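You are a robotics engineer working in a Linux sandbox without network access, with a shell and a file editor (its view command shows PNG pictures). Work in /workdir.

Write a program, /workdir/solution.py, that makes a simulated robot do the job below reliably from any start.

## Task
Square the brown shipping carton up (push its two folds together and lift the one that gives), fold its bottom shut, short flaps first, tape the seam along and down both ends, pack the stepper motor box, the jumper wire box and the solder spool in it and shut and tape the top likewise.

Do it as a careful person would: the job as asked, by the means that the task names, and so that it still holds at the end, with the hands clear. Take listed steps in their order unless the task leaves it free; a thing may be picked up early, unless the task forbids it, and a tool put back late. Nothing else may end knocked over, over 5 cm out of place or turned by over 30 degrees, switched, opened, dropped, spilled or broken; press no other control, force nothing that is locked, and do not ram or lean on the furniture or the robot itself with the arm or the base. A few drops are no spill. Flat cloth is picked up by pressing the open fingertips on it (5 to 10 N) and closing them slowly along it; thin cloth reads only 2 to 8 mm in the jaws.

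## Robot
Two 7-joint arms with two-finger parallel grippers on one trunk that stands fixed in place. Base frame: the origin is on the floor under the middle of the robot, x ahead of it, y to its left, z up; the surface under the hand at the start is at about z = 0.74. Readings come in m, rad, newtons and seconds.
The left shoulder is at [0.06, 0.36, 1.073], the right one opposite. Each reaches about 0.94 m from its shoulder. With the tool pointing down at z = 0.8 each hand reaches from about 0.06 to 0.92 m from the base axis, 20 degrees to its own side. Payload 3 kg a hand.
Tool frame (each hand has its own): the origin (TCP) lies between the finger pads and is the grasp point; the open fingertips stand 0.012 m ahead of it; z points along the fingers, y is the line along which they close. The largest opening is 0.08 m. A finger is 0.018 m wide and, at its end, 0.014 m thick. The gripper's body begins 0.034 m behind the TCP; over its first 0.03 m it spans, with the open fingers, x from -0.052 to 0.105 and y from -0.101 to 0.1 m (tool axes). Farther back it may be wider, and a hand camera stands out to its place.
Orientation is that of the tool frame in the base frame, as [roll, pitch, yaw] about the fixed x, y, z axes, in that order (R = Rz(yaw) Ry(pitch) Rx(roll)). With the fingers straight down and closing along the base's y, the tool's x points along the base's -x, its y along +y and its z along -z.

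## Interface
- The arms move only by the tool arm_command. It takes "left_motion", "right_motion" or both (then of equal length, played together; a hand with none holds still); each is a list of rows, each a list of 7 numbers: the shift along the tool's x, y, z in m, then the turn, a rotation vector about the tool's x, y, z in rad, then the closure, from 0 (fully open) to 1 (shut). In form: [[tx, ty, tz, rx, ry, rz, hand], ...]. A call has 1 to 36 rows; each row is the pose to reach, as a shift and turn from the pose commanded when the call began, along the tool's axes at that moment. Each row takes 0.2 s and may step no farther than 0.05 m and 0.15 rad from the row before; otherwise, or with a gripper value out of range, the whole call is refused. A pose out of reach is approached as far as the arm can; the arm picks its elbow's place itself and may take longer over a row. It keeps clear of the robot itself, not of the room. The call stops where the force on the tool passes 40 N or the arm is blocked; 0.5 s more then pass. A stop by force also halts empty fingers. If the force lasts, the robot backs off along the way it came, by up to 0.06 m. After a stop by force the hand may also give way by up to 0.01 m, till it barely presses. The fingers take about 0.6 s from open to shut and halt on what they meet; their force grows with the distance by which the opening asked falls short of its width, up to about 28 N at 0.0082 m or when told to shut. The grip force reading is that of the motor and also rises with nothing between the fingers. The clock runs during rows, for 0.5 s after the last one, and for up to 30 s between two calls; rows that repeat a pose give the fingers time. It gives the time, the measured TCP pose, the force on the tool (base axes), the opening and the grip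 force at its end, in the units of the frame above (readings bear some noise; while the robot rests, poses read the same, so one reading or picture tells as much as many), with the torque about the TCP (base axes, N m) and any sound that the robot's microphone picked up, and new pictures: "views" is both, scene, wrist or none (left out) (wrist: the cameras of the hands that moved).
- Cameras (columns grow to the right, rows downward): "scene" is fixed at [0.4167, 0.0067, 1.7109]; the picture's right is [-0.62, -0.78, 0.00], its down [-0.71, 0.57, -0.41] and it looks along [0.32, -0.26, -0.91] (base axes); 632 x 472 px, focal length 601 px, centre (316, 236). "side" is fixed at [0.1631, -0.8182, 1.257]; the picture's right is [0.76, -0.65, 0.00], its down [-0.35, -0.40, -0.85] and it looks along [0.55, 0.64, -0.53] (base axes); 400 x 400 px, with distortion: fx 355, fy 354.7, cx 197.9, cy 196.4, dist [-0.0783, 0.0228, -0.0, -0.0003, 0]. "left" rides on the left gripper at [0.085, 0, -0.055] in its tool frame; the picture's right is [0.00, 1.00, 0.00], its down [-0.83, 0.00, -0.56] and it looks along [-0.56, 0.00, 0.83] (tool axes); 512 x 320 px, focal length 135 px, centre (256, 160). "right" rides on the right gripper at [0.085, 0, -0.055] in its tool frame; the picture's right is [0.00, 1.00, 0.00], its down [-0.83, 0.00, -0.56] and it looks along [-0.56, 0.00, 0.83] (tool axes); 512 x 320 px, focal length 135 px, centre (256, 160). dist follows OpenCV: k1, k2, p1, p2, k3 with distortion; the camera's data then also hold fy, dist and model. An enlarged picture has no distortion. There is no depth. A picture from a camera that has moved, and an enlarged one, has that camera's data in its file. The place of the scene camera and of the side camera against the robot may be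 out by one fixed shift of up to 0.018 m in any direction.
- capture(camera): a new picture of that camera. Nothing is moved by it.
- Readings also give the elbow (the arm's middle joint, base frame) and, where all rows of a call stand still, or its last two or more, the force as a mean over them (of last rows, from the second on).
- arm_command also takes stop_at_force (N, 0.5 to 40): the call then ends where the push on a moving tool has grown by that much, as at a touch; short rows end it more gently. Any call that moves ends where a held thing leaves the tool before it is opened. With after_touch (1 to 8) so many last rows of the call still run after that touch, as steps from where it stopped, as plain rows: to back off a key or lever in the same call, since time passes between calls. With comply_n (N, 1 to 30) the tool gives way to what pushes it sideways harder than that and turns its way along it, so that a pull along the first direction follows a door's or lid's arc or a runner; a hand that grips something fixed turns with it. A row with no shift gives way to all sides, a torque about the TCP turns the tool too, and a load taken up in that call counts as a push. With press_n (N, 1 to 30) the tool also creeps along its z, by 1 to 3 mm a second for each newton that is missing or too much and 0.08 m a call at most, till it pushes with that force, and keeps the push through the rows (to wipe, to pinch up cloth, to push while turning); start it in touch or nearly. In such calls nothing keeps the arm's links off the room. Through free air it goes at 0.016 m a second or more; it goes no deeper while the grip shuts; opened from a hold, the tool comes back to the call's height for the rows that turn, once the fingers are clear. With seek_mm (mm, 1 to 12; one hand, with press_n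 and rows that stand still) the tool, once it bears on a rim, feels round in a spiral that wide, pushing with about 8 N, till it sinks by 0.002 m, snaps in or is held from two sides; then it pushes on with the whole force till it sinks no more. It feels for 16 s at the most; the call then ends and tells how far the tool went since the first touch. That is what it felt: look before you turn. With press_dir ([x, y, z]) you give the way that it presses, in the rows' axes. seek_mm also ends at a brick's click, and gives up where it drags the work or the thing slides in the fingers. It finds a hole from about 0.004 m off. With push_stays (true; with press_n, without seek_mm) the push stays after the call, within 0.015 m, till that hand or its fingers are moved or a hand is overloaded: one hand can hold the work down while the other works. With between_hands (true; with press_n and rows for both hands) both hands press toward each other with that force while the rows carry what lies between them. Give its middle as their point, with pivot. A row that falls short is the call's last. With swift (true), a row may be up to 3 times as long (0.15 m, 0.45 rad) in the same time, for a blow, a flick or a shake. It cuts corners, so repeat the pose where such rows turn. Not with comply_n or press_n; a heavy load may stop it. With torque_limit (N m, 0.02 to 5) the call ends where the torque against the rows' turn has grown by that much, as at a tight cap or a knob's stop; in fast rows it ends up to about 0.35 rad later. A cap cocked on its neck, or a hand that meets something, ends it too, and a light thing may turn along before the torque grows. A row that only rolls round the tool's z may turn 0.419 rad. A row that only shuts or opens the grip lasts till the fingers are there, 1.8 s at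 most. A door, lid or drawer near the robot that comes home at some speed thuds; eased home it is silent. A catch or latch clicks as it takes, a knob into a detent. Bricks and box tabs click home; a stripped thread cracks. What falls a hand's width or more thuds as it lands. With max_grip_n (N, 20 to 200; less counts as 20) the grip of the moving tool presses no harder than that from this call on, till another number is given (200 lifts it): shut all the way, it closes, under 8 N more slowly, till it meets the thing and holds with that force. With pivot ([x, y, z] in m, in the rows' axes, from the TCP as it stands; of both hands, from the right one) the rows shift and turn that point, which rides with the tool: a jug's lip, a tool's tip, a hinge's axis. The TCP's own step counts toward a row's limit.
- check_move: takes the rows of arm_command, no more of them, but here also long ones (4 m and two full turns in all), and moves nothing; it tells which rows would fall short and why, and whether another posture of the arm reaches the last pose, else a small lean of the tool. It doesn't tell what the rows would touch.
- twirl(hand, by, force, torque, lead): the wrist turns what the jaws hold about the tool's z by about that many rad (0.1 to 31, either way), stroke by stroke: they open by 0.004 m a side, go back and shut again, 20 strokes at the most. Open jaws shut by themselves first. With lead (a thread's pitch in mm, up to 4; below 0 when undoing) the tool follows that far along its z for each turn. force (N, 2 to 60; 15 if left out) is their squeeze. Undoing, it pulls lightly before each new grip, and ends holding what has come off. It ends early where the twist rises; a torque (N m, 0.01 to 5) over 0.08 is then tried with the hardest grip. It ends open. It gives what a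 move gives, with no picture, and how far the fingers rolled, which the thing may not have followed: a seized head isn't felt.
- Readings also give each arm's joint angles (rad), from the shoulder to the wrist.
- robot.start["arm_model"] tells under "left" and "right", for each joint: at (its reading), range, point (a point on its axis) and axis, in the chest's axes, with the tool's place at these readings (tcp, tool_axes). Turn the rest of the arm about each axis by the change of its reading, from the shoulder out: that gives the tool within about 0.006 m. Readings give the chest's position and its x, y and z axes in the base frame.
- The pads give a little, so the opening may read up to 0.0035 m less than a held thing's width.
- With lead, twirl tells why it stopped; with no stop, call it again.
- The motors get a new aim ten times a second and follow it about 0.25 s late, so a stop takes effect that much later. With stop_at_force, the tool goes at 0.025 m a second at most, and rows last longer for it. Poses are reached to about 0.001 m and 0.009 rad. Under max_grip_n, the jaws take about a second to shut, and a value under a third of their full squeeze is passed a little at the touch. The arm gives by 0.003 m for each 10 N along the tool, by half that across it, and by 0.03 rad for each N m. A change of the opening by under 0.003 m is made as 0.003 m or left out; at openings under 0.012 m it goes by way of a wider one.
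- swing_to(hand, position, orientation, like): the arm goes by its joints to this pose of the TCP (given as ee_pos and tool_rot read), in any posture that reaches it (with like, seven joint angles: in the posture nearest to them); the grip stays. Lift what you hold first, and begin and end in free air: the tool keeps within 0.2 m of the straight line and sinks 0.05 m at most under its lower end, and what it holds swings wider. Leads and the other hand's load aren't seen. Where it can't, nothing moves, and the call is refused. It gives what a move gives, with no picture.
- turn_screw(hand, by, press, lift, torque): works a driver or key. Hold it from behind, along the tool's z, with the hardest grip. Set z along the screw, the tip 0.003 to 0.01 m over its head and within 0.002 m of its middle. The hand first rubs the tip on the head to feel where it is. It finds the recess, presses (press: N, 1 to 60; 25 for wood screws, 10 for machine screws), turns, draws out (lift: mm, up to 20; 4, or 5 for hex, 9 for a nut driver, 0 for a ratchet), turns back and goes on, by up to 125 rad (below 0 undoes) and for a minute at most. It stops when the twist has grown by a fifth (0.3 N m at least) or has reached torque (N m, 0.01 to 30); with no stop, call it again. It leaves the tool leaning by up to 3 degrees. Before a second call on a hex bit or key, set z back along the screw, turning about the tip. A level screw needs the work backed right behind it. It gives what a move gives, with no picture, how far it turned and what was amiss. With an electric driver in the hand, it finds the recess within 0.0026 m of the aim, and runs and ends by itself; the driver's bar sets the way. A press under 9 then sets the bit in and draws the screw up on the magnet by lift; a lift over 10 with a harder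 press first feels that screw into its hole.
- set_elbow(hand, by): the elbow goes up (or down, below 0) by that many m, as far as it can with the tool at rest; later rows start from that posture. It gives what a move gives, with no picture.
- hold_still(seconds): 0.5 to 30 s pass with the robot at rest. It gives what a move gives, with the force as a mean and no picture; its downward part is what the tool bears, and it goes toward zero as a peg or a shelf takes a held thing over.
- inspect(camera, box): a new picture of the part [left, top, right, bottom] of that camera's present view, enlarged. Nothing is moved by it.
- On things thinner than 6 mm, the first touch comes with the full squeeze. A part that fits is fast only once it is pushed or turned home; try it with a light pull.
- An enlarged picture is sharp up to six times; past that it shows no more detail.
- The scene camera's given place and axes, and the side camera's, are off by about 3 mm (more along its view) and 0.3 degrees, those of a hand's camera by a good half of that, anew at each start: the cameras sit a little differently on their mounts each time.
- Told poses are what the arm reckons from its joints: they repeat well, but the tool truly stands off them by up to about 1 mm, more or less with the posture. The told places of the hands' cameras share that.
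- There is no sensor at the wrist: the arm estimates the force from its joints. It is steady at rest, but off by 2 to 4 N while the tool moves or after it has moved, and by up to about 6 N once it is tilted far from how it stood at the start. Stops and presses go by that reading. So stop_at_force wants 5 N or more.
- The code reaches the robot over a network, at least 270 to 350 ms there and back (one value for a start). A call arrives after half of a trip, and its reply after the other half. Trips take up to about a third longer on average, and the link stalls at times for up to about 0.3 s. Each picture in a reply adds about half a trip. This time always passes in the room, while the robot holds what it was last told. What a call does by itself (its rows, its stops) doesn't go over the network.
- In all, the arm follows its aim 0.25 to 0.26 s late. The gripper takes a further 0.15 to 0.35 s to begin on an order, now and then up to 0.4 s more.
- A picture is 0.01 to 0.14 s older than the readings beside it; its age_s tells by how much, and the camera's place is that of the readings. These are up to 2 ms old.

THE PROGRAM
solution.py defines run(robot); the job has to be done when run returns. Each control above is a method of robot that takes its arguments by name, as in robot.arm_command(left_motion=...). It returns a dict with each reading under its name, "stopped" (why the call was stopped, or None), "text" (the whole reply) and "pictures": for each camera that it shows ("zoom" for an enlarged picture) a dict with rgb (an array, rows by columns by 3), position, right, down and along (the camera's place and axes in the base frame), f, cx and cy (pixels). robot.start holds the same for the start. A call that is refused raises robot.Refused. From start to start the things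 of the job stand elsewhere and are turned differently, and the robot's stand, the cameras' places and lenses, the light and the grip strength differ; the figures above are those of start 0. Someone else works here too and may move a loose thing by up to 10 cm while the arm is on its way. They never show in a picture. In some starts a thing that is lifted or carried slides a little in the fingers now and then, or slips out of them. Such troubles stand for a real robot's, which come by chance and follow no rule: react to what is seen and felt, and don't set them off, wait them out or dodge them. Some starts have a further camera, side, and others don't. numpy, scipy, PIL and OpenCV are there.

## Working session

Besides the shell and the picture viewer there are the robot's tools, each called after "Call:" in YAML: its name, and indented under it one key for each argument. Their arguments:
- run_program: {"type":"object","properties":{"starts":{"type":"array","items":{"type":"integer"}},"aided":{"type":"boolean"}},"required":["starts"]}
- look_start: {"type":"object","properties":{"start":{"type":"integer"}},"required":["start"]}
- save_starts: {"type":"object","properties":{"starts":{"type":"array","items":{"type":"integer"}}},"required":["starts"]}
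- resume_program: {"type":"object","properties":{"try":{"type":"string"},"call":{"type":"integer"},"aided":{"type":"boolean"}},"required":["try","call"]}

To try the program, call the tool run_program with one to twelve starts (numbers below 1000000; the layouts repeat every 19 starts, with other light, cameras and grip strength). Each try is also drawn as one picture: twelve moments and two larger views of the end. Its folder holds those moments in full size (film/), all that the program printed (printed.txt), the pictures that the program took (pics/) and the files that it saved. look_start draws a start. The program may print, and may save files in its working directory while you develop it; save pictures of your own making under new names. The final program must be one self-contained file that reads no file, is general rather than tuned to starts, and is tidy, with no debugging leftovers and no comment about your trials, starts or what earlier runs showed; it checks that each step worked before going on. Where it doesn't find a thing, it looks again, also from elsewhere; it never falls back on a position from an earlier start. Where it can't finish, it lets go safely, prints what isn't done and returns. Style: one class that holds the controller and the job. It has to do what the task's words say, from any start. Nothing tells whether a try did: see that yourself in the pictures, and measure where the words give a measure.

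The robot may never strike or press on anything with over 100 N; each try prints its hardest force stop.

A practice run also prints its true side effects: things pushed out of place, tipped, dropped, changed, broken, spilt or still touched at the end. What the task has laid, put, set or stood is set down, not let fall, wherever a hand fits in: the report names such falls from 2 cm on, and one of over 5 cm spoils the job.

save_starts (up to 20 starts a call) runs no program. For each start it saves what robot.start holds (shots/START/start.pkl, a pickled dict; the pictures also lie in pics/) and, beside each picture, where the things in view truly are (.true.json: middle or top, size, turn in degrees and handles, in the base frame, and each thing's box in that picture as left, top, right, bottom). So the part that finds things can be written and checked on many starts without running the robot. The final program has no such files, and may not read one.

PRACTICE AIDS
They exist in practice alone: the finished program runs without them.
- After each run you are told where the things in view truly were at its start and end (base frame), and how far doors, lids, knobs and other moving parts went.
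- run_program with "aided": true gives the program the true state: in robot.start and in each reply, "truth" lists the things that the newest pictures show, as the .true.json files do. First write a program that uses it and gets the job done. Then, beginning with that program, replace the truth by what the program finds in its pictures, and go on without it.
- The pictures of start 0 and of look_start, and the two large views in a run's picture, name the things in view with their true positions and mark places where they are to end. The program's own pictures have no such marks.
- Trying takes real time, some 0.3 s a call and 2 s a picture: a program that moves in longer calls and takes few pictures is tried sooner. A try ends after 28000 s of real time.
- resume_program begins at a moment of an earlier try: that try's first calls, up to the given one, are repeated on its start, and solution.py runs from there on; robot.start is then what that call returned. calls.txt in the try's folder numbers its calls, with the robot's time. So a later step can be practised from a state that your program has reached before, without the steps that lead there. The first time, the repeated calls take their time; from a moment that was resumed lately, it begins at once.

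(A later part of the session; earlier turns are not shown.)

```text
truly, at the end (base frame, m): brown shipping carton middle [0.546, 0.037, 0.792], turned 23.0 degrees; stepper motor box middle [0.592, -0.054, 0.798], turned -157.0 degrees; brown shipping carton inside top [0.576, -0.033, 0.748], turned 23.0 degrees; jumper wire box middle [0.578, -0.022, 0.759], turned -156.0 degrees; solder spool middle [0.568, 0.002, 0.789], turned -150.0 degrees; brown shipping carton front top flap middle [0.561, 0.002, 0.843], turned to 90.4 degrees (shut 90.0, open 0.0); brown shipping carton left top flap middle [0.51, -0.06, 0.837], turned to 93.5 degrees (shut 90.0, open 0.0); purple resistor block middle [0.612, 0.368, 0.765], turned -90.0 degrees; brown shipping carton back top flap middle [0.597, -0.066, 0.843], turned to 90.5 degrees (shut 90.0, open 0.0); brown shipping carton left wall middle [0.476, -0.076, 0.792], turned to 87.4 degrees (shut 90.0, open 0.0); transistor block middle [0.612, 0.42, 0.766], turned -90.0 degrees; brown shipping carton back wall middle [0.612, -0.102, 0.792], turned to 92.6 degrees (shut 90.0, open 0.0); brown shipping carton right top flap middle [0.647, -0.005, 0.834], turned to 98.1 degrees (shut 90.0, open 0.0); blue resistor block middle [0.682, 0.368, 0.765], turned -90.0 degrees; block holder middle [0.647, 0.42, 0.748], turned -90.0 degrees; capacitor block middle [0.682, 0.42, 0.766], turned -90.0 degrees
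truly, parts that move: brown shipping carton back bottom flap turns from 90 (shut) to 0 (open) degrees: 0 at the start, -3.4 to 90.4 on the way, 90 at the end; brown shipping carton right bottom flap turns from 90 (shut) to 0 (open) degrees: -0 at the start, -0.4 to 158.6 on the way, 91.5 at the end; brown shipping carton back wall turns from 90 (shut) to 0 (open) degrees: 178 at the start, 49.3 to 178 on the way, 92.6 at the end; brown shipping carton right wall turns from 90 (shut) to 0 (open) degrees: 2 at the start, 2 to 130.7 on the way, 87.4 at the end; brown shipping carton right top flap turns from 90 (shut) to 0 (open) degrees: -0 at the start, -0 to 161.6 on the way, 98.1 at the end; brown shipping carton back top flap turns from 90 (shut) to 0 (open) degrees: 0 at the start, -110 to 90.5 on the way, 90.5 at the end; brown shipping carton front bottom flap turns from 90 (shut) to 0 (open) degrees: 0 at the start, -2.5 to 90.4 on the way, 90 at the end; brown shipping carton left bottom flap turns from 90 (shut) to 0 (open) degrees: 0 at the start, 0 to 159.7 on the way, 92.1 at the end

start 5: the program ran to its end; ended at 851 s after 498 calls; force stops 0; side effects: none; picture: runs/057_start5/film.png
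truly, at the start (base frame, m): stepper motor box middle [0.75, 0.02, 0.764], turned 157.0 degrees; brown shipping carton inside top [0.559, -0.215, 0.818], turned -156.0 degrees; jumper wire box middle [0.768, -0.096, 0.755], turned -114.0 degrees; solder spool middle [0.522, -0.012, 0.755], turned 28.0 degrees; brown shipping carton back wall middle [0.44, -0.316, 0.751], turned to 178.0 degrees (shut 90.0, open 0.0); brown shipping carton back top flap middle [0.476, -0.397, 0.751], turned to 0.0 degrees (shut 90.0, open 0.0); brown shipping carton back bottom flap middle [0.404, -0.235, 0.751], turned to 0.0 degrees (shut 90.0, open 0.0); brown shipping carton right bottom flap middle [0.373, -0.253, 0.744], turned to -0.0 degrees (shut 90.0, open 0.0); brown shipping carton front top flap middle [0.613, -0.337, 0.742], turned to 0.0 degrees (shut 90.0, open 0.0); brown shipping carton left wall middle [0.609, -0.241, 0.748], turned to 2.0 degrees (shut 90.0, open 0.0); brown shipping carton front bottom flap middle [0.541, -0.174, 0.742], turned to 0.0 degrees (shut 90.0, open 0.0); brown shipping carton left top flap middle [0.643, -0.319, 0.748], turned to 0.0 degrees (shut 90.0, open 0.0); brown shipping carton left bottom flap middle [0.574, -0.164, 0.748], turned to 0.0 degrees (shut 90.0, open 0.0); blue resistor block middle [0.682, 0.368, 0.765], turned -90.0 degrees; purple resistor block middle [0.612, 0.368, 0.765], turned -90.0 degrees; capacitor block middle [0.682, 0.42, 0.766], turned -90.0 degrees
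truly, at the end (base frame, m): brown shipping carton middle [0.553, 0.03, 0.792], turned 19.0 degrees; stepper motor box middle [0.592, -0.071, 0.798], turned -71.0 degrees; brown shipping carton inside top [0.578, -0.042, 0.748], turned 19.0 degrees; jumper wire box middle [0.579, -0.034, 0.759], turned 19.0 degrees; solder spool middle [0.57, -0.009, 0.789], turned 29.0 degrees; brown shipping carton left top flap middle [0.511, -0.064, 0.838], turned to 91.4 degrees (shut 90.0, open 0.0); brown shipping carton front top flap middle [0.565, -0.006, 0.843], turned to 90.3 degrees (shut 90.0, open 0.0); purple resistor block middle [0.612, 0.368, 0.765], turned -90.0 degrees; brown shipping carton back top flap middle [0.597, -0.076, 0.843], turned to 90.4 degrees (shut 90.0, open 0.0); brown shipping carton left wall middle [0.475, -0.078, 0.792], turned to 87.5 degrees (shut 90.0, open 0.0); transistor block middle [0.612, 0.42, 0.766], turned -90.0 degrees; brown shipping carton back wall middle [0.609, -0.112, 0.792], turned to 92.5 degrees (shut 90.0, open 0.0); blue resistor block middle [0.682, 0.368, 0.765], turned -90.0 degrees; brown shipping carton right top flap middle [0.651, -0.018, 0.836], turned to 94.4 degrees (shut 90.0, open 0.0); block holder middle [0.647, 0.42, 0.748], turned -90.0 degrees; capacitor block middle [0.682, 0.42, 0.766], turned -90.0 degrees
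truly, parts that move: brown shipping carton back wall turns from 90 (shut) to 0 (open) degrees: 178 at the start, 48.9 to 178 on the way, 92.5 at the end; brown shipping carton back top flap turns from 90 (shut) to 0 (open) degrees: 0 at the start, -109.3 to 90.4 on the way, 90.4 at the end; brown shipping carton back bottom flap turns from 90 (shut) to 0 (open) degrees: 0 at the start, -3.4 to 90.4 on the way, 90.1 at the end; brown shipping carton right bottom flap turns from 90 (shut) to 0 (open) degrees: -0 at the start, -0 to 155.2 on the way, 89.8 at the end; brown shipping carton front top flap turns from 90 (shut) to 0 (open) degrees: 0 at the start, -110.4 to 90.3 on the way, 90.3 at the end; brown shipping carton left wall turns from 90 (shut) to 0 (open) degrees: 2 at the start, 2 to 131.1 on the way, 87.5 at the end; brown shipping carton front bottom flap turns from 90 (shut) to 0 (open) degrees: 0 at the start, -1.6 to 90.4 on the way, 90.1 at the end; brown shipping carton left top flap turns from 90 (shut) to 0 (open) degrees: 0 at the start, 0 to 153.7 on the way, 91.4 at the end

start 6: the program ran to its end; ended at 1186 s after 646 calls; force stops 0; side effects: spares carton back bottom is still touched; spares carton front bottom is still touched; picture: runs/057_start6/film.png
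truly, at the start (base frame, m): brown shipping carton middle [0.522, -0.162, 0.742], turned -131.0 degrees; stepper motor box middle [0.53, 0.087, 0.764], turned 152.0 degrees; brown shipping carton inside top [0.489, -0.133, 0.818], turned -131.0 degrees; jumper wire box middle [0.748, -0.119, 0.755], turned 67.0 degrees; solder spool middle [0.74, 0.112, 0.755], turned -98.0 degrees; brown shipping carton back top flap middle [0.49, -0.334, 0.751], turned to 0.0 degrees (shut 90.0, open 0.0); brown shipping carton back wall middle [0.423, -0.275, 0.751], turned to 178.0 degrees (shut 90.0, open 0.0); brown shipping carton front top flap middle [0.589, -0.221, 0.742], turned to 0.0 degrees (shut 90.0, open 0.0); brown shipping carton left top flap middle [0.609, -0.192, 0.748], turned to 0.0 degrees (shut 90.0, open 0.0); brown shipping carton back bottom flap middle [0.356, -0.216, 0.751], turned to 0.0 degrees (shut 90.0, open 0.0); brown shipping carton left wall middle [0.545, -0.136, 0.748], turned to 2.0 degrees (shut 90.0, open 0.0); brown shipping carton right bottom flap middle [0.336, -0.245, 0.744], turned to -0.0 degrees (shut 90.0, open 0.0); red tape gun middle [0.642, -0.498, 0.769], turned 10.0 degrees; purple resistor block middle [0.612, 0.418, 0.765], turned -90.0 degrees; brown shipping carton front bottom flap middle [0.455, -0.104, 0.742], turned to 0.0 degrees (shut 90.0, open 0.0); blue resistor block middle [0.682, 0.418, 0.765], turned -90.0 degrees
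truly, at the end (base frame, m): brown shipping carton middle [0.561, 0.026, 0.866], turned -160.0 degrees; stepper motor box middle [0.741, 0.07, 0.764], turned 45.0 degrees; brown shipping carton inside top [0.587, -0.046, 0.911], turned -160.0 degrees; jumper wire box middle [0.78, 0.2, 0.755], turned 90.0 degrees; solder spool middle [0.68, 0.21, 0.755], turned 27.0 degrees; brown shipping carton right bottom flap middle [0.515, -0.074, 0.911], turned to 93.7 degrees (shut 90.0, open 0.0); brown shipping carton right wall middle [0.478, -0.085, 0.866], turned to 87.4 degrees (shut 90.0, open 0.0); brown shipping carton back bottom flap middle [0.593, -0.085, 0.917], turned to 90.3 degrees (shut 90.0, open 0.0); brown shipping carton front bottom flap middle [0.573, -0.01, 0.917], turned to 90.4 degrees (shut 90.0, open 0.0); brown shipping carton back wall middle [0.606, -0.121, 0.866], turned to 92.6 degrees (shut 90.0, open 0.0); red tape gun middle [0.694, -0.175, 0.769], turned -150.0 degrees; brown shipping carton right top flap middle [0.478, -0.085, 0.782], turned to -0.0 degrees (shut 90.0, open 0.0); brown shipping carton left bottom flap middle [0.652, -0.021, 0.911], turned to 93.3 degrees (shut 90.0, open 0.0); brown shipping carton back top flap middle [0.606, -0.12, 0.778], turned to 1.6 degrees (shut 90.0, open 0.0); brown shipping carton front top flap middle [0.561, 0.025, 0.778], turned to 1.5 degrees (shut 90.0, open 0.0); brown shipping carton left wall middle [0.689, -0.01, 0.866], turned to 87.4 degrees (shut 90.0, open 0.0)
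truly, parts that move: brown shipping carton back top flap turns from 90 (shut) to 0 (open) degrees: 0 at the start, -0.1 to 2.4 on the way, 1.6 at the end; brown shipping carton back wall turns from 90 (shut) to 0 (open) degrees: 178 at the start, 48.4 to 178 on the way, 92.6 at the end; brown shipping carton front top flap turns from 90 (shut) to 0 (open) degrees: 0 at the start, -0.2 to 2 on the way, 1.5 at the end; brown shipping carton left top flap turns from 90 (shut) to 0 (open) degrees: 0 at the start, 0 to 0 on the way, 0 at the end; brown shipping carton back bottom flap turns from 90 (shut) to 0 (open) degrees: 0 at the start, -5.3 to 90.4 on the way, 90.3 at the end; brown shipping carton left wall turns from 90 (shut) to 0 (open) degrees: 2 at the start, 2 to 131.6 on the way, 87.4 at the end; brown shipping carton right bottom flap turns from 90 (shut) to 0 (open) degrees: -0 at the start, -0 to 157.6 on the way, 93.7 at the end; brown shipping carton front bottom flap turns from 90 (shut) to 0 (open) degrees: 0 at the start, -2 to 90.4 on the way, 90.4 at the end

start 7: the program ran to its end; ended at 645 s after 381 calls; force stops 0; side effects: none; picture: runs/057_start7/film.png
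truly, at the start (base frame, m): stepper motor box middle [0.702, 0.068, 0.764], turned -51.0 degrees; brown shipping carton inside top [0.697, -0.068, 0.818], turned -153.0 degrees; jumper wire box middle [0.709, 0.192, 0.755], turned 134.0 degrees; solder spool middle [0.86, 0.143, 0.755], turned 130.0 degrees; brown shipping carton back wall middle [0.583, -0.176, 0.751], turned to 178.0 degrees (shut 90.0, open 0.0); brown shipping carton back top flap middle [0.623, -0.255, 0.751], turned to 0.0 degrees (shut 90.0, open 0.0); brown shipping carton back bottom flap middle [0.543, -0.096, 0.751], turned to 0.0 degrees (shut 90.0, open 0.0); brown shipping carton right bottom flap middle [0.514, -0.116, 0.744], turned to -0.0 degrees (shut 90.0, open 0.0); brown shipping carton front top flap middle [0.757, -0.187, 0.742], turned to 0.0 degrees (shut 90.0, open 0.0); brown shipping carton left wall middle [0.748, -0.092, 0.748], turned to 2.0 degrees (shut 90.0, open 0.0); brown shipping carton front bottom flap middle [0.677, -0.029, 0.742], turned to 0.0 degrees (shut 90.0, open 0.0); brown shipping carton left top flap middle [0.787, -0.168, 0.748], turned to 0.0 degrees (shut 90.0, open 0.0); brown shipping carton left bottom flap middle [0.71, -0.016, 0.748], turned to 0.0 degrees (shut 90.0, open 0.0); purple resistor block middle [0.662, 0.518, 0.765], turned -90.0 degrees; blue resistor block middle [0.732, 0.518, 0.765], turned -90.0 degrees; red tape gun middle [0.739, -0.514, 0.769], turned 13.0 degrees
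truly, at the end (base frame, m): brown shipping carton middle [0.546, 0.028, 0.792], turned 23.0 degrees; stepper motor box middle [0.595, -0.07, 0.798], turned -66.0 degrees; brown shipping carton inside top [0.576, -0.043, 0.748], turned 23.0 degrees; jumper wire box middle [0.579, -0.032, 0.759], turned 24.0 degrees; solder spool middle [0.57, -0.011, 0.789], turned -102.0 degrees; brown shipping carton left top flap middle [0.511, -0.069, 0.839], turned to 90.4 degrees (shut 90.0, open 0.0); brown shipping carton front top flap middle [0.561, -0.007, 0.843], turned to 90.3 degrees (shut 90.0, open 0.0); brown shipping carton back top flap middle [0.597, -0.076, 0.843], turned to 90.3 degrees (shut 90.0, open 0.0); brown shipping carton left wall middle [0.476, -0.086, 0.792], turned to 87.5 degrees (shut 90.0, open 0.0); brown shipping carton back wall middle [0.612, -0.111, 0.792], turned to 92.5 degrees (shut 90.0, open 0.0); brown shipping carton right top flap middle [0.648, -0.014, 0.835], turned to 96.0 degrees (shut 90.0, open 0.0); brown shipping carton left bottom flap middle [0.511, -0.069, 0.746], turned to 90.6 degrees (shut 90.0, open 0.0); brown shipping carton front bottom flap middle [0.561, -0.007, 0.742], turned to 90.1 degrees (shut 90.0, open 0.0); brown shipping carton right wall middle [0.682, 0.003, 0.792], turned to 87.5 degrees (shut 90.0, open 0.0); brown shipping carton back bottom flap middle [0.597, -0.076, 0.742], turned to 90.1 degrees (shut 90.0, open 0.0)
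truly, parts that move: brown shipping carton back wall turns from 90 (shut) to 0 (open) degrees: 178 at the start, 49.2 to 178 on the way, 92.5 at the end; brown shipping carton back top flap turns from 90 (shut) to 0 (open) degrees: 0 at the start, -110 to 90.4 on the way, 90.3 at the end; brown shipping carton back bottom flap turns from 90 (shut) to 0 (open) degrees: 0 at the start, -6.8 to 90.5 on the way, 90.1 at the end; brown shipping carton right bottom flap turns from 90 (shut) to 0 (open) degrees: -0 at the start, -0.1 to 161 on the way, 92.8 at the end; brown shipping carton front top flap turns from 90 (shut) to 0 (open) degrees: 0 at the start, -110.1 to 90.3 on the way, 90.3 at the end; brown shipping carton left wall turns from 90 (shut) to 0 (open) degrees: 2 at the start, 2 to 130.8 on the way, 87.5 at the end; brown shipping carton front bottom flap turns from 90 (shut) to 0 (open) degrees: 0 at the start, -1.9 to 90.4 on the way, 90.1 at the end; brown shipping carton left top flap turns from 90 (shut) to 0 (open) degrees: 0 at the start, 0 to 151.4 on the way, 90.4 at the end

start 8: the program ran to its end; ended at 837 s after 479 calls; force stops 0; side effects: none; picture: runs/057_start8/film.png
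truly, at the start (base frame, m): stepper motor box middle [0.733, 0.19, 0.764], turned -74.0 degrees; brown shipping carton inside top [0.601, -0.167, 0.818], turned -118.0 degrees; jumper wire box middle [0.817, 0.081, 0.755], turned 177.0 degrees; solder spool middle [0.699, -0.011, 0.755], turned -34.0 degrees; brown shipping carton back bottom flap middle [0.491, -0.278, 0.751], turned to 0.0 degrees (shut 90.0, open 0.0); brown shipping carton right bottom flap middle [0.478, -0.311, 0.744], turned to -0.0 degrees (shut 90.0, open 0.0); brown shipping carton back wall middle [0.569, -0.32, 0.751], turned to 178.0 degrees (shut 90.0, open 0.0); purple resistor block middle [0.662, 0.418, 0.765], turned -90.0 degrees; brown shipping carton right wall middle [0.552, -0.352, 0.744], turned to 2.0 degrees (shut 90.0, open 0.0); brown shipping carton front bottom flap middle [0.562, -0.146, 0.742], turned to 0.0 degrees (shut 90.0, open 0.0); brown shipping carton left bottom flap middle [0.582, -0.117, 0.748], turned to 0.0 degrees (shut 90.0, open 0.0); transistor block middle [0.662, 0.47, 0.766], turned -90.0 degrees; blue resistor block middle [0.732, 0.418, 0.765], turned -90.0 degrees; brown shipping carton back top flap middle [0.647, -0.362, 0.751], turned to 0.0 degrees (shut 90.0, open 0.0); brown shipping carton left wall middle [0.657, -0.157, 0.748], turned to 2.0 degrees (shut 90.0, open 0.0); brown shipping carton right top flap middle [0.627, -0.392, 0.744], turned to -0.0 degrees (shut 90.0, open 0.0)
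truly, at the end (base frame, m): brown shipping carton middle [0.55, 0.025, 0.794], turned 23.0 degrees; stepper motor box middle [0.596, -0.073, 0.798], turned -157.0 degrees; brown shipping carton inside top [0.58, -0.045, 0.748], turned 23.0 degrees; jumper wire box middle [0.582, -0.041, 0.759], turned -157.0 degrees; solder spool middle [0.573, -0.021, 0.789], turned -61.0 degrees; brown shipping carton left top flap middle [0.514, -0.072, 0.837], turned to 94.5 degrees (shut 90.0, open 0.0); brown shipping carton front top flap middle [0.565, -0.01, 0.844], turned to 90.4 degrees (shut 90.0, open 0.0); brown shipping carton left wall middle [0.48, -0.088, 0.793], turned to 87.5 degrees (shut 90.0, open 0.0); brown shipping carton back top flap middle [0.601, -0.079, 0.843], turned to 90.4 degrees (shut 90.0, open 0.0); brown shipping carton back wall middle [0.616, -0.113, 0.792], turned to 92.5 degrees (shut 90.0, open 0.0); purple resistor block middle [0.662, 0.418, 0.765], turned -90.0 degrees; brown shipping carton right top flap middle [0.651, -0.017, 0.838], turned to 93.3 degrees (shut 90.0, open 0.0); brown shipping carton left bottom flap middle [0.514, -0.071, 0.746], turned to 89.7 degrees (shut 90.0, open 0.0); transistor block middle [0.662, 0.47, 0.766], turned -90.0 degrees; brown shipping carton front bottom flap middle [0.564, -0.009, 0.742], turned to 89.5 degrees (shut 90.0, open 0.0); brown shipping carton right wall middle [0.686, 0.0, 0.793], turned to 87.5 degrees (shut 90.0, open 0.0)
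truly, parts that move: brown shipping carton back bottom flap turns from 90 (shut) to 0 (open) degrees: 0 at the start, -6.1 to 90.4 on the way, 89.5 at the end; brown shipping carton right bottom flap turns from 90 (shut) to 0 (open) degrees: -0 at the start, -0 to 158.8 on the way, 91.7 at the end; brown shipping carton back wall turns from 90 (shut) to 0 (open) degrees: 178 at the start, 48.7 to 178 on the way, 92.5 at the end; brown shipping carton right wall turns from 90 (shut) to 0 (open) degrees: 2 at the start, 2 to 131.3 on the way, 87.5 at the end; brown shipping carton front bottom flap turns from 90 (shut) to 0 (open) degrees: 0 at the start, -2 to 90.4 on the way, 89.5 at the end; brown shipping carton left bottom flap turns from 90 (shut) to 0 (open) degrees: 0 at the start, 0 to 155.1 on the way, 89.7 at the end; brown shipping carton back top flap turns from 90 (shut) to 0 (open) degrees: 0 at the start, -111.2 to 90.4 on the way, 90.4 at the end; brown shipping carton left wall turns from 90 (shut) to 0 (open) degrees: 2 at the start, 2 to 131.3 on the way, 87.5 at the end

start 9: the program ran to its end; ended at 750 s after 444 calls; force stops 0; side effects: none; picture: runs/057_start9/film.png
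truly, at the start (base frame, m): brown shipping carton middle [0.544, -0.069, 0.742], turned -89.0 degrees; stepper motor box middle [0.504, 0.195, 0.764], turned 74.0 degrees; brown shipping carton inside top [0.499, -0.07, 0.818], turned -89.0 degrees; jumper wire box middle [0.735, 0.135, 0.755], turned -169.0 degrees; solder spool middle [0.588, 0.158, 0.755], turned 106.0 degrees; brown shipping carton back wall middle [0.547, -0.219, 0.751], turned to 178.0 degrees (shut 90.0, open 0.0); brown shipping carton back top flap middle [0.635, -0.218, 0.751], turned to 0.0 degrees (shut 90.0, open 0.0); brown shipping carton back bottom flap middle [0.458, -0.221, 0.751], turned to 0.0 degrees (shut 90.0, open 0.0); brown shipping carton front top flap middle [0.633, -0.068, 0.742], turned to 0.0 degrees (shut 90.0, open 0.0); brown shipping carton left wall middle [0.543, -0.034, 0.748], turned to 2.0 degrees (shut 90.0, open 0.0); brown shipping carton left top flap middle [0.628, -0.033, 0.748], turned to 0.0 degrees (shut 90.0, open 0.0); brown shipping carton front bottom flap middle [0.455, -0.071, 0.742], turned to 0.0 degrees (shut 90.0, open 0.0); brown shipping carton left bottom flap middle [0.458, -0.036, 0.748], turned to 0.0 degrees (shut 90.0, open 0.0); red tape gun middle [0.589, -0.45, 0.769], turned 11.0 degrees; leaflet middle [0.902, -0.071, 0.873], turned -86.0 degrees
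truly, at the end (base frame, m): brown shipping carton middle [0.55, 0.031, 0.792], turned 23.0 degrees; stepper motor box middle [0.592, -0.066, 0.797], turned 115.0 degrees; brown shipping carton inside top [0.58, -0.04, 0.748], turned 23.0 degrees; jumper wire box middle [0.577, -0.031, 0.758], turned -157.0 degrees; solder spool middle [0.567, -0.009, 0.788], turned 102.0 degrees; brown shipping carton left top flap middle [0.513, -0.067, 0.837], turned to 92.9 degrees (shut 90.0, open 0.0); brown shipping carton front top flap middle [0.565, -0.004, 0.843], turned to 90.5 degrees (shut 90.0, open 0.0); red tape gun middle [0.59, -0.451, 0.769], turned 11.0 degrees; brown shipping carton back top flap middle [0.597, -0.074, 0.843], turned to 90.5 degrees (shut 90.0, open 0.0); brown shipping carton left wall middle [0.478, -0.083, 0.792], turned to 89.1 degrees (shut 90.0, open 0.0); brown shipping carton back wall middle [0.612, -0.11, 0.792], turned to 90.9 degrees (shut 90.0, open 0.0); brown shipping carton right top flap middle [0.649, -0.011, 0.837], turned to 93.2 degrees (shut 90.0, open 0.0); brown shipping carton left bottom flap middle [0.513, -0.067, 0.747], turned to 91.6 degrees (shut 90.0, open 0.0); brown shipping carton front bottom flap middle [0.565, -0.004, 0.742], turned to 90.0 degrees (shut 90.0, open 0.0); brown shipping carton right wall middle [0.684, 0.004, 0.792], turned to 89.1 degrees (shut 90.0, open 0.0); brown shipping carton back bottom flap middle [0.597, -0.074, 0.742], turned to 90.0 degrees (shut 90.0, open 0.0)
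truly, parts that move: brown shipping carton back wall turns from 90 (shut) to 0 (open) degrees: 178 at the start, 48.9 to 178 on the way, 90.9 at the end; brown shipping carton back top flap turns from 90 (shut) to 0 (open) degrees: 0 at the start, -109.7 to 90.5 on the way, 90.5 at the end; brown shipping carton back bottom flap turns from 90 (shut) to 0 (open) degrees: 0 at the start, -4.3 to 90.5 on the way, 90 at the end; brown shipping carton front top flap turns from 90 (shut) to 0 (open) degrees: 0 at the start, -110.1 to 90.5 on the way, 90.5 at the end; brown shipping carton left wall turns from 90 (shut) to 0 (open) degrees: 2 at the start, 2 to 131.1 on the way, 89.1 at the end; brown shipping carton left top flap turns from 90 (shut) to 0 (open) degrees: 0 at the start, 0 to 155.5 on the way, 92.9 at the end; brown shipping carton front bottom flap turns from 90 (shut) to 0 (open) degrees: 0 at the start, -1.6 to 90.5 on the way, 90 at the end; brown shipping carton left bottom flap turns from 90 (shut) to 0 (open) degrees: 0 at the start, -0.1 to 158.7 on the way, 91.6 at the end

start 10: the program ran to its end; ended at 766 s after 460 calls; force stops 0; side effects: none; picture: runs/057_start10/film.png
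truly, at the start (base frame, m): brown shipping carton middle [0.609, -0.234, 0.742], turned -91.0 degrees; stepper motor box middle [0.596, -0.042, 0.764], turned -154.0 degrees; brown shipping carton inside top [0.565, -0.233, 0.818], turned -91.0 degrees; jumper wire box middle [0.699, -0.01, 0.755], turned -1.0 degrees; solder spool middle [0.492, -0.072, 0.755], turned 83.0 degrees; brown shipping carton back bottom flap middle [0.517, -0.382, 0.751], turned to 0.0 degrees (shut 90.0, open 0.0); brown shipping carton right bottom flap middle [0.52, -0.417, 0.744], turned to -0.0 degrees (shut 90.0, open 0.0); brown shipping carton front bottom flap middle [0.52, -0.232, 0.742], turned to 0.0 degrees (shut 90.0, open 0.0); brown shipping carton left bottom flap middle [0.525, -0.197, 0.748], turned to 0.0 degrees (shut 90.0, open 0.0); brown shipping carton back wall middle [0.606, -0.384, 0.751], turned to 178.0 degrees (shut 90.0, open 0.0); brown shipping carton left wall middle [0.61, -0.199, 0.748], turned to 2.0 degrees (shut 90.0, open 0.0); brown shipping carton back top flap middle [0.695, -0.386, 0.751], turned to 0.0 degrees (shut 90.0, open 0.0); red tape gun middle [0.561, -0.582, 0.769], turned 18.0 degrees; brown shipping carton front top flap middle [0.698, -0.236, 0.742], turned to 0.0 degrees (shut 90.0, open 0.0); brown shipping carton left top flap middle [0.695, -0.201, 0.748], turned to 0.0 degrees (shut 90.0, open 0.0); purple resistor block middle [0.612, 0.418, 0.765], turned -90.0 degrees
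truly, at the end (base frame, m): brown shipping carton middle [0.547, 0.034, 0.792], turned 22.0 degrees; stepper motor box middle [0.589, -0.06, 0.797], turned -157.0 degrees; brown shipping carton inside top [0.576, -0.037, 0.748], turned 22.0 degrees; jumper wire box middle [0.576, -0.03, 0.758], turned 22.0 degrees; solder spool middle [0.566, -0.005, 0.788], turned 115.0 degrees; brown shipping carton front top flap middle [0.561, -0.001, 0.843], turned to 90.3 degrees (shut 90.0, open 0.0); brown shipping carton left top flap middle [0.51, -0.062, 0.838], turned to 91.7 degrees (shut 90.0, open 0.0); brown shipping carton back top flap middle [0.596, -0.071, 0.843], turned to 90.4 degrees (shut 90.0, open 0.0); brown shipping carton left wall middle [0.475, -0.078, 0.792], turned to 87.5 degrees (shut 90.0, open 0.0); purple resistor block middle [0.612, 0.418, 0.765], turned -90.0 degrees; brown shipping carton back wall middle [0.61, -0.106, 0.792], turned to 92.5 degrees (shut 90.0, open 0.0); brown shipping carton right top flap middle [0.648, -0.01, 0.837], turned to 93.1 degrees (shut 90.0, open 0.0); transistor block middle [0.612, 0.47, 0.766], turned -90.0 degrees; blue resistor block middle [0.682, 0.418, 0.765], turned -90.0 degrees; brown shipping carton left bottom flap middle [0.51, -0.062, 0.746], turned to 90.8 degrees (shut 90.0, open 0.0); brown shipping carton front bottom flap middle [0.561, -0.001, 0.742], turned to 90.0 degrees (shut 90.0, open 0.0)
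truly, parts that move: brown shipping carton back bottom flap turns from 90 (shut) to 0 (open) degrees: 0 at the start, -4.1 to 90.4 on the way, 90 at the end; brown shipping carton right bottom flap turns from 90 (shut) to 0 (open) degrees: -0 at the start, -0.1 to 158.5 on the way, 91.3 at the end; brown shipping carton front bottom flap turns from 90 (shut) to 0 (open) degrees: 0 at the start, -1.9 to 90.4 on the way, 90 at the end; brown shipping carton left bottom flap turns from 90 (shut) to 0 (open) degrees: 0 at the start, 0 to 157.6 on the way, 90.8 at the end; brown shipping carton back wall turns from 90 (shut) to 0 (open) degrees: 178 at the start, 47.9 to 178 on the way, 92.5 at the end; brown shipping carton left wall turns from 90 (shut) to 0 (open) degrees: 2 at the start, 2 to 132.1 on the way, 87.5 at the end; brown shipping carton back top flap turns from 90 (shut) to 0 (open) degrees: 0 at the start, -110.6 to 90.4 on the way, 90.4 at the end; brown shipping carton front top flap turns from 90 (shut) to 0 (open) degrees: 0 at the start, -110.2 to 90.4 on the way, 90.3 at the end

start 11: the program ran to its end; ended at 701 s after 397 calls; force stops 0; side effects: none; picture: runs/057_start11/film.png
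truly, at the start (base frame, m): stepper motor box middle [0.608, 0.18, 0.764], turned -20.0 degrees; brown shipping carton inside top [0.755, -0.093, 0.818], turned -169.0 degrees; jumper wire box middle [0.584, 0.08, 0.755], turned -69.0 degrees; solder spool middle [0.774, 0.15, 0.755], turned -118.0 degrees; brown shipping carton back wall middle [0.616, -0.164, 0.751], turned to 178.0 degrees (shut 90.0, open 0.0); brown shipping carton back top flap middle [0.632, -0.252, 0.751], turned to 0.0 degrees (shut 90.0, open 0.0); brown shipping carton back bottom flap middle [0.6, -0.077, 0.751], turned to 0.0 degrees (shut 90.0, open 0.0); brown shipping carton right bottom flap middle [0.566, -0.087, 0.744], turned to -0.0 degrees (shut 90.0, open 0.0); brown shipping carton front top flap middle [0.78, -0.224, 0.742], turned to 0.0 degrees (shut 90.0, open 0.0); brown shipping carton left wall middle [0.798, -0.13, 0.748], turned to 2.0 degrees (shut 90.0, open 0.0); brown shipping carton front bottom flap middle [0.747, -0.049, 0.742], turned to 0.0 degrees (shut 90.0, open 0.0); brown shipping carton left top flap middle [0.814, -0.214, 0.748], turned to 0.0 degrees (shut 90.0, open 0.0); brown shipping carton left bottom flap middle [0.783, -0.047, 0.748], turned to 0.0 degrees (shut 90.0, open 0.0); red tape gun middle [0.706, -0.508, 0.769], turned 8.0 degrees; purple resistor block middle [0.712, 0.518, 0.765], turned -90.0 degrees
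truly, at the end (base frame, m): brown shipping carton middle [0.548, 0.033, 0.792], turned 22.0 degrees; stepper motor box middle [0.593, -0.065, 0.798], turned 22.0 degrees; brown shipping carton inside top [0.577, -0.038, 0.748], turned 22.0 degrees; jumper wire box middle [0.577, -0.03, 0.759], turned 23.0 degrees; solder spool middle [0.567, -0.005, 0.789], turned 15.0 degrees; brown shipping carton front top flap middle [0.562, -0.003, 0.843], turned to 90.4 degrees (shut 90.0, open 0.0); brown shipping carton left top flap middle [0.511, -0.064, 0.837], turned to 93.9 degrees (shut 90.0, open 0.0); brown shipping carton back top flap middle [0.597, -0.072, 0.843], turned to 90.4 degrees (shut 90.0, open 0.0); brown shipping carton left wall middle [0.476, -0.08, 0.792], turned to 87.5 degrees (shut 90.0, open 0.0); brown shipping carton back wall middle [0.612, -0.107, 0.792], turned to 92.5 degrees (shut 90.0, open 0.0); brown shipping carton right top flap middle [0.649, -0.011, 0.836], turned to 94.5 degrees (shut 90.0, open 0.0); brown shipping carton left bottom flap middle [0.511, -0.064, 0.746], turned to 90.7 degrees (shut 90.0, open 0.0); brown shipping carton front bottom flap middle [0.562, -0.003, 0.742], turned to 90.1 degrees (shut 90.0, open 0.0); brown shipping carton right wall middle [0.683, 0.005, 0.792], turned to 87.5 degrees (shut 90.0, open 0.0)
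truly, parts that move: brown shipping carton back wall turns from 90 (shut) to 0 (open) degrees: 178 at the start, 49.3 to 178 on the way, 92.5 at the end; brown shipping carton back top flap turns from 90 (shut) to 0 (open) degrees: 0 at the start, -110.1 to 90.4 on the way, 90.4 at the end; brown shipping carton back bottom flap turns from 90 (shut) to 0 (open) degrees: 0 at the start, -5.4 to 90.5 on the way, 90.1 at the end; brown shipping carton right bottom flap turns from 90 (shut) to 0 (open) degrees: -0 at the start, -0.1 to 160.6 on the way, 92.8 at the end; brown shipping carton front top flap turns from 90 (shut) to 0 (open) degrees: 0 at the start, -109.9 to 90.4 on the way, 90.4 at the end; brown shipping carton left wall turns from 90 (shut) to 0 (open) degrees: 2 at the start, 2 to 130.7 on the way, 87.5 at the end; brown shipping carton front bottom flap turns from 90 (shut) to 0 (open) degrees: 0 at the start, -1.7 to 90.5 on the way, 90.1 at the end; brown shipping carton left top flap turns from 90 (shut) to 0 (open) degrees: 0 at the start, 0 to 157.7 on the way, 93.9 at the end
```

```bash
cd /workdir; python3 dev/brief.py 057 | cut -c1-220 | head -150
```

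```text
##### 057_start0
[0]@6 t4
   m11 alig s q98 (0.570,-0.371,25) d8 flat car err(-6,-4,0.4) [1]@119 t192 [2]@138 t222 [3]@156 t253 [4]@174 t287 [5]@191 t311
   s202 scene q0 
  #210 t343 carry |r e[0,0,0] F[2,1,0] gap0.0 heard: thud stopped in row 15 (right hand): the held thing left the tool
   m212 loca r q0 (0.608,-0.721,34) d0 tape gun
   m217 loca r q28 (0.821,-0.086,201) d17 tape gun
   s218 right q0 
!! (a pose is out of reach).
  #222 t363 fetch_gun |r e[0,0,0] F[2,-3,0] LIM q[0.46,0.5,-0.26,1.8,0.16,0.86,2.08] right hand out of reach, approached as far as the arm can: row 14 (row 14: the arm would meet the other arm; short by
  #223 t365 back_off |l e[0,0,0] F[-2,0,1] |r e[0,0,0] F[1,-2,-1] LIM q[0.56,0.39,-0.39,1.72,0.16,1.06,2.07] left hand out of reach, approached as far as the arm can: row 6 (row 6: the arm would meet th
  #224 t368 go_home |l e[0,0,0] F[-1,1,0] |r e[0,0,0] F[1,-1,2] LIM q[1.88,0.2,-1.75,2.21,0.23,0.98,1.95]
   m236 loca r q0 (0.935,-0.784,-30) d333 tape gun
   m239 loca r q28 (0.827,-0.096,197) d28 tape gun
   s240 right q0 
!! (a pose is out of reach).
  #244 t397 fetch_gun |r e[0,0,0] F[2,-3,0] LIM q[0.41,0.48,-0.21,1.82,0.13,0.85,2.07] right hand out of reach, approached as far as the arm can: row 14 (row 14: the arm would meet the other arm; short 
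  #245 t401 back_off |l e[0,0,0] F[-1,1,0] |r e[1,0,0] F[1,-1,1] LIM q[0.49,0.37,-0.31,1.73,0.13,1.06,2.08]
n.py", line 432, in go_home
RuntimeError: (a pose is out of reach)
  #246 t403 go_home |l e[0,0,0] F[0,0,1] |r e[0,0,0] F[0,-1,2] LIM q[1.48,0.04,-1.32,2.17,0.05,0.96,2.07] right hand out of reach, approached as far as the arm can: row 4 (row 4: joint 7 at its end (1 i
##### 057_start10
[0]@6 t4
!! the jumper wire box has been moved.
   m29 loca l q24 (0.760,0.016,88) d68 jumper w err(-1,1,-179.0) [1]@144 t219 [2]@163 t247 [3]@181 t278 [4]@199 t311 [5]@216 t337
  #233 t360 carry |r e[0,0,0] F[2,0,-1] gap0.0 stopped in row 7 (right hand): the held thing left the tool [6]@265 t430
  #269 t438 roll_over |l e[0,0,0] F[0,-1,0] LIM q[0.47,0.05,-0.1,2.74,2.72,1.25,-1.43] |r e[0,0,1] F[0,1,-2]
  #273 t441 roll_over |l e[0,0,0] F[-2,0,0] LIM q[0.48,0.45,-0.05,2.55,2.81,1.45,-1.51] |r e[0,0,0] F[0,0,0]
  #274 t443 roll_over |l e[-2,3,0] F[-9,6,3] LIM q[0.5,0.48,-0.03,2.48,2.84,1.4,-1.51] |r e[2,-5,0] F[6,-8,0]
  #275 t444 roll_over |l e[-1,3,-1] F[-7,8,0] LIM q[0.5,0.3,-0.02,2.53,2.84,1.28,-1.48] |r e[2,-5,0] F[6,-8,-1] [7]@294 t477 [8]@310 t502
   m331 lies l q84 (0.577,-0.029,110) d1 jumper w err(0,3,179.7) [9]@331 t536 [10]@352 t566
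!! the thing is no longer in the fingers.
  #364 t587 carry |l e[0,0,0] F[-1,-2,1] stopped in row 2 (left hand): the held thing left the tool
  #365 t588 carry |l e[0,0,0] F[0,-1,0] stopped in row 1 (left hand): the held thing left the tool [11]@385 t626 [12]@405 t662 [13]@422 t687
  #452 t751 carry |r e[0,0,0] F[0,0,0] gap0.0 heard: thud stopped in row 17 (right hand): the held thing left the tool
== DONE 460
##### 057_start11
[0]@6 t6
   m11 alig s q98 (0.702,-0.160,11) d13 flat car err(12,-9,0.7) [1]@102 t166 [2]@121 t194 [3]@139 t225 [4]@157 t261 [5]@174 t287 [6]@215 t370 [7]@244 t421 [8]@260 t446
   m281 lies l q86 (0.578,-0.030,111) d1 jumper w err(-1,0,-179.7) [9]@281 t481 [10]@302 t518 [11]@321 t552 [12]@341 t590 [13]@358 t617
== DONE 397
##### 057_start2
[0]@6 t5
   m11 alig s q98 (0.559,-0.166,87) d7 flat car err(1,-8,0.8)
   m20 loca l q0 (0.848,-0.007,31) d0 stepper  err(0,3,1.2)
   s21 left q57 (0.599,0.118,347) stepper  err(-249,128,-42.6)
   m43 loca l q0 (0.847,-0.009,31) d0 stepper  err(-1,1,0.6)
   m46 loca l q0 (0.849,-0.006,31) d0 stepper  err(1,4,1.1)
   s47 left q62 (0.809,0.206,-0) stepper  err(-39,216,-30.4)
   m69 loca l q0 (0.847,-0.009,30) d0 stepper  err(-1,1,0.4)
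   m72 loca l q0 (0.849,-0.008,31) d0 stepper  err(1,2,1.1)
   s73 left q60 (0.808,0.207,6) stepper  err(-40,217,-23.5) [1]@140 t223 [2]@159 t249 [3]@177 t279 [4]@195 t313 [5]@212 t338 [6]@253 t419 [7]@282 t466 [8]@298 t493 [9]@319 t527 [10]@340 t557 [11]@359 t588 [12]@379 t625 [
  #412 t676 carry |r e[0,0,0] F[3,-1,1] gap0.0 stopped in row 5 (right hand): the held thing left the tool
   m415 loca r q0 (0.651,-0.584,-75) d50 tape gun err(181,-165,-72.3)
   s419 scene q0 
  #427 t698 carry |r e[0,0,0] F[2,0,1] gap0.0 stopped in row 7 (right hand): the held thing left the tool
  #472 t792 carry |r e[0,0,0] F[2,-1,0] gap0.0 heard: thud stopped in row 8 (right hand): the held thing left the tool
   m475 loca r q30 (0.548,-0.624,19) d61 tape gun err(8,6,-1.7) tilt90
   s479 scene q8 (0.662,-0.598,180) tape gun err(122,32,159.2) tilt90
   s480 right q49 (0.541,-0.621,11) tape gun err(1,9,-10.4) tilt90
   s482 scene q31 (0.666,-0.599,182) tape gun err(126,31,160.9) tilt90
   s483 right q28 (0.542,-0.624,18) tape gun err(2,6,-3.0) tilt90
   s487 scene q40 (0.542,-0.630,17) tape gun
   s488 right q37 (0.539,-0.622,17) tape gun
n.py", line 551, in find
LookupError: the tape gun is not to be seen
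##### 057_start3
[0]@6 t4 [1]@130 t203 [2]@149 t231
   m167 loca slr q93 (0.581,-0.035,25,4,-1,-1) d5 standing err(2,5,0.5) T bw:92 [3]@167 t262
   m185 loca slr q94 (0.585,-0.031,21,5,108,-2) d7 standing err(2,5,0.4) T bw:93 lbf:105 rbf:105 [4]@185 t296 [5]@202 t321
   s213 scene q0 
   m244 loca slr q94 (0.583,-0.025,21,5,89,84) d3 standing err(1,5,-0.5) T bw:93 lbf:95 rbf:95 [6]@244 t405
   m247 loca slr q94 (0.583,-0.025,22,5,98,84) d0 standing err(1,5,-0.4) T bw:93 lbf:95 rbf:95 [7]@273 t451
   m276 loca slr q93 (0.584,-0.034,20,-2,2,0) d0 standing err(4,5,0.4) T bw:92 [8]@289 t478
   m310 lies l q80 (0.575,-0.014,110) d11 jumper w err(-4,11,-0.6) [9]@310 t512 [10]@331 t542 [11]@350 t573 [12]@385 t644 [13]@402 t669
== DONE 441
##### 057_start5
[0]@6 t6
   m11 alig s q98 (0.508,-0.280,24) d6 flat car err(0,5,0.1)
   m14 loca l q96 (0.765,-0.090,156) d7 jumper w err(-3,6,-0.0)
   m17 loca l q83 (0.520,-0.007,20) d3 solder s err(-2,5,0.0)
   m20 loca l q78 (0.735,0.029,63) d16 stepper  err(-15,9,-4.2)
   m36 loca l q83 (0.520,-0.007,20) d0 solder s err(-2,5,0.0)
   m37 loca l q91 (0.745,0.026,66) d10 stepper  err(-5,6,-0.6)
   m54 loca l q81 (0.744,0.026,66) d1 stepper  err(-6,6,-1.1) [1]@119 t192 [2]@138 t222 [3]@156 t254 [4]@174 t289 [5]@191 t316
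   s202 scene q0  [6]@233 t401 [7]@262 t448 [8]@278 t474
   m283 loca sl q88 (0.776,0.206,-180) d3 jumper w err(-1,6,0.2)
   m289 take l q40 (0.670,0.298,-180) d140 jumper w err(-148,164,-2.5)
!! the jumper wire box has been moved.
   m297 loca sl q0 (0.771,0.213,-182) d9 jumper w err(-51,86,-3.8)
   m301 loca sl q88 (0.821,0.133,183) d2 jumper w err(-1,6,0.6)
!! (stopped in row 5 (left hand): the arm was blocked (forearm on something outside); the commanded pose is no
  #308 t515 take_item |l e[0,0,0] F[0,0,-2] the left forearm leant on something, up to 42 N hardest press of base, trunk or arm so far: 41 N stopped in row 5 (left hand): the arm was blocked (forearm on
  #309 t517 back_off |l e[0,-1,-1] F[0,-1,-2] |r e[0,0,0] F[-2,0,0] the left forearm leant on something, up to 6 N hardest press of base, trunk or arm so far: 41 N
   m316 loca sl q88 (0.821,0.133,182) d8 jumper w err(-1,6,-0.1)
!! (stopped in row 5 (left hand): the arm was blocked (forearm on something outside); the commanded pose is no
  #323 t539 take_item |l e[0,0,0] F[0,0,-1] the left forearm leant on something, up to 11 N hardest press of base, trunk or arm so far: 41 N stopped in row 5 (left hand): the arm was blocked (forearm on
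   m331 loca sl q88 (0.821,0.133,183) d8 jumper w err(-1,6,0.6)
   m335 loca sl q79 (0.738,0.073,-225) d0 stepper  err(-1,5,0.3)
!! (stopped in row 5 (left hand): the arm was blocked (forearm on something outside); the commanded pose is no
  #338 t564 take_item |l e[0,0,0] F[0,1,-2] the left forearm leant on something, up to 41 N hardest press of base, trunk or arm so far: 41 N stopped in row 5 (left hand): the arm was blocked (forearm on
   m346 loca sl q89 (0.822,0.133,182) d8 jumper w err(-0,6,0.3)
   m350 loca sl q78 (0.738,0.073,-225) d0 stepper  err(-1,5,0.2)
  #353 t589 take_item |l e[0,0,1] F[-1,0,-1] the left forearm leant on something, up to 8 N hardest press of base, trunk or arm so far: 41 N
   m366 loca sl q84 (0.778,0.213,-89) d3 jumper w err(-2,6,0.7)
   m382 lies l q80 (0.582,-0.031,107) d3 jumper w err(1,5,179.4) [9]@382 t637 [10]@403 t668
   m412 take l q82 (0.745,0.071,-223) d7 stepper  err(6,3,1.6)
   m422 lies l q87 (0.594,-0.067,197) d4 stepper  err(2,6,0.4) [11]@422 t702 [12]@442 t740 [13]@459 t767
== DONE 498
##### 057_start6
[0]@6 t4
   m11 alig s q98 (0.475,-0.212,49) d7 flat car err(3,6,0.3)
!! the thing is no longer in the fingers.
  #26 t32 carry |l e[0,0,0] F[0,0,1] gap0.0 stopped in row 5 (left hand): the held thing left the tool [1]@120 t204 [2]@139 t233 [3]@157 t263
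  #167 t282 fold_short_f |l e[-1,-2,2] F[-2,-1,7] gap0.0 |r e[2,1,3] F[3,1,6] gap0.0 the right wrist leant on something, up to 5 N [4]@175 t298 [5]@192 t323
   s203 scene q0 
!! the tape gun does not stay straight in the fingers.
  #308 t551 carry |r e[0,0,0] F[-1,-2,-1] gap0.0 stopped in row 4 (right hand): the held thing left the tool
   m311 loca r q0 (0.529,-0.506,19) d38 tape gun
   s315 scene q0 
  #334 t594 carry |r e[0,0,0] F[1,0,0] gap0.0 stopped in row 9 (right hand): the held thing left the tool
   m337 loca r q0 (0.627,-0.514,-2) d72 tape gun
   s341 scene q0 
   m355 loca r q0 (0.412,-0.576,6) d78 tape gun err(-143,-44,-4.0)
   s359 scene q0 
!! the tape gun does not stay straight in the fingers.
  #406 t725 carry |r e[0,0,0] F[0,-1,0] gap0.0 stopped in row 18 (right hand): the held thing left the tool
   m409 loca r q0 (0.606,-0.550,4) d53 tape gun err(151,54,-9.4)
   s413 scene q0 
   m427 loca r q0 (0.412,-0.579,7) d52 tape gun err(-141,-47,-3.5)
   s431 scene q0 
!! the tape gun does not stay straight in the fingers.
!! the tape gun does not stay straight in the fingers.
  #609 t1131 carry |r e[0,0,0] F[0,-3,1] gap0.0 heard: thud stopped in row 14 (right hand): the held thing left the tool
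   m611 loca r q0 (0.556,-0.532,10) d0 tape gun
   s615 scene q0 
   s616 right q0 
   s618 scene q0 
!! (a pose is out of reach).
  #621 t1150 fetch_gun |r e[0,0,0] F[1,0,0] LIM q[0.66,0.48,-0.49,1.92,0.3,0.82,2.06] right hand out of reach, approached as far as the arm can: row 15 (row 15: the arm would meet the other arm; short b
  #622 t1153 back_off |l e[0,0,0] F[-1,0,-3] |r e[0,0,0] F[0,0,-1] LIM q[0.8,0.4,-0.65,1.88,0.3,0.96,2.06] left hand out of reach, approached as far as the arm can: row 5 (row 5: the arm would meet the 
  #623 t1156 go_home |l e[0,0,0] F[-1,-1,-1] |r e[1,0,0] F[0,-1,0] LIM q[1.97,0.26,-1.86,2.26,0.3,0.98,1.99]
   m635 loca r q0 (0.905,-0.521,-17) d349 tape gun
   s637 scene q0 
   s638 right q0 
   s640 scene q0 
!! (a pose is out of reach).
RuntimeError: it failed again and again
  #643 t1184 fetch_gun |r e[0,0,0] F[1,-1,0] LIM q[0.68,0.48,-0.5,1.91,0.31,0.82,2.07] right hand out of reach, approached as far as the arm can: row 15 (row 15: the arm would meet the other arm; short
##### 057_start7
```

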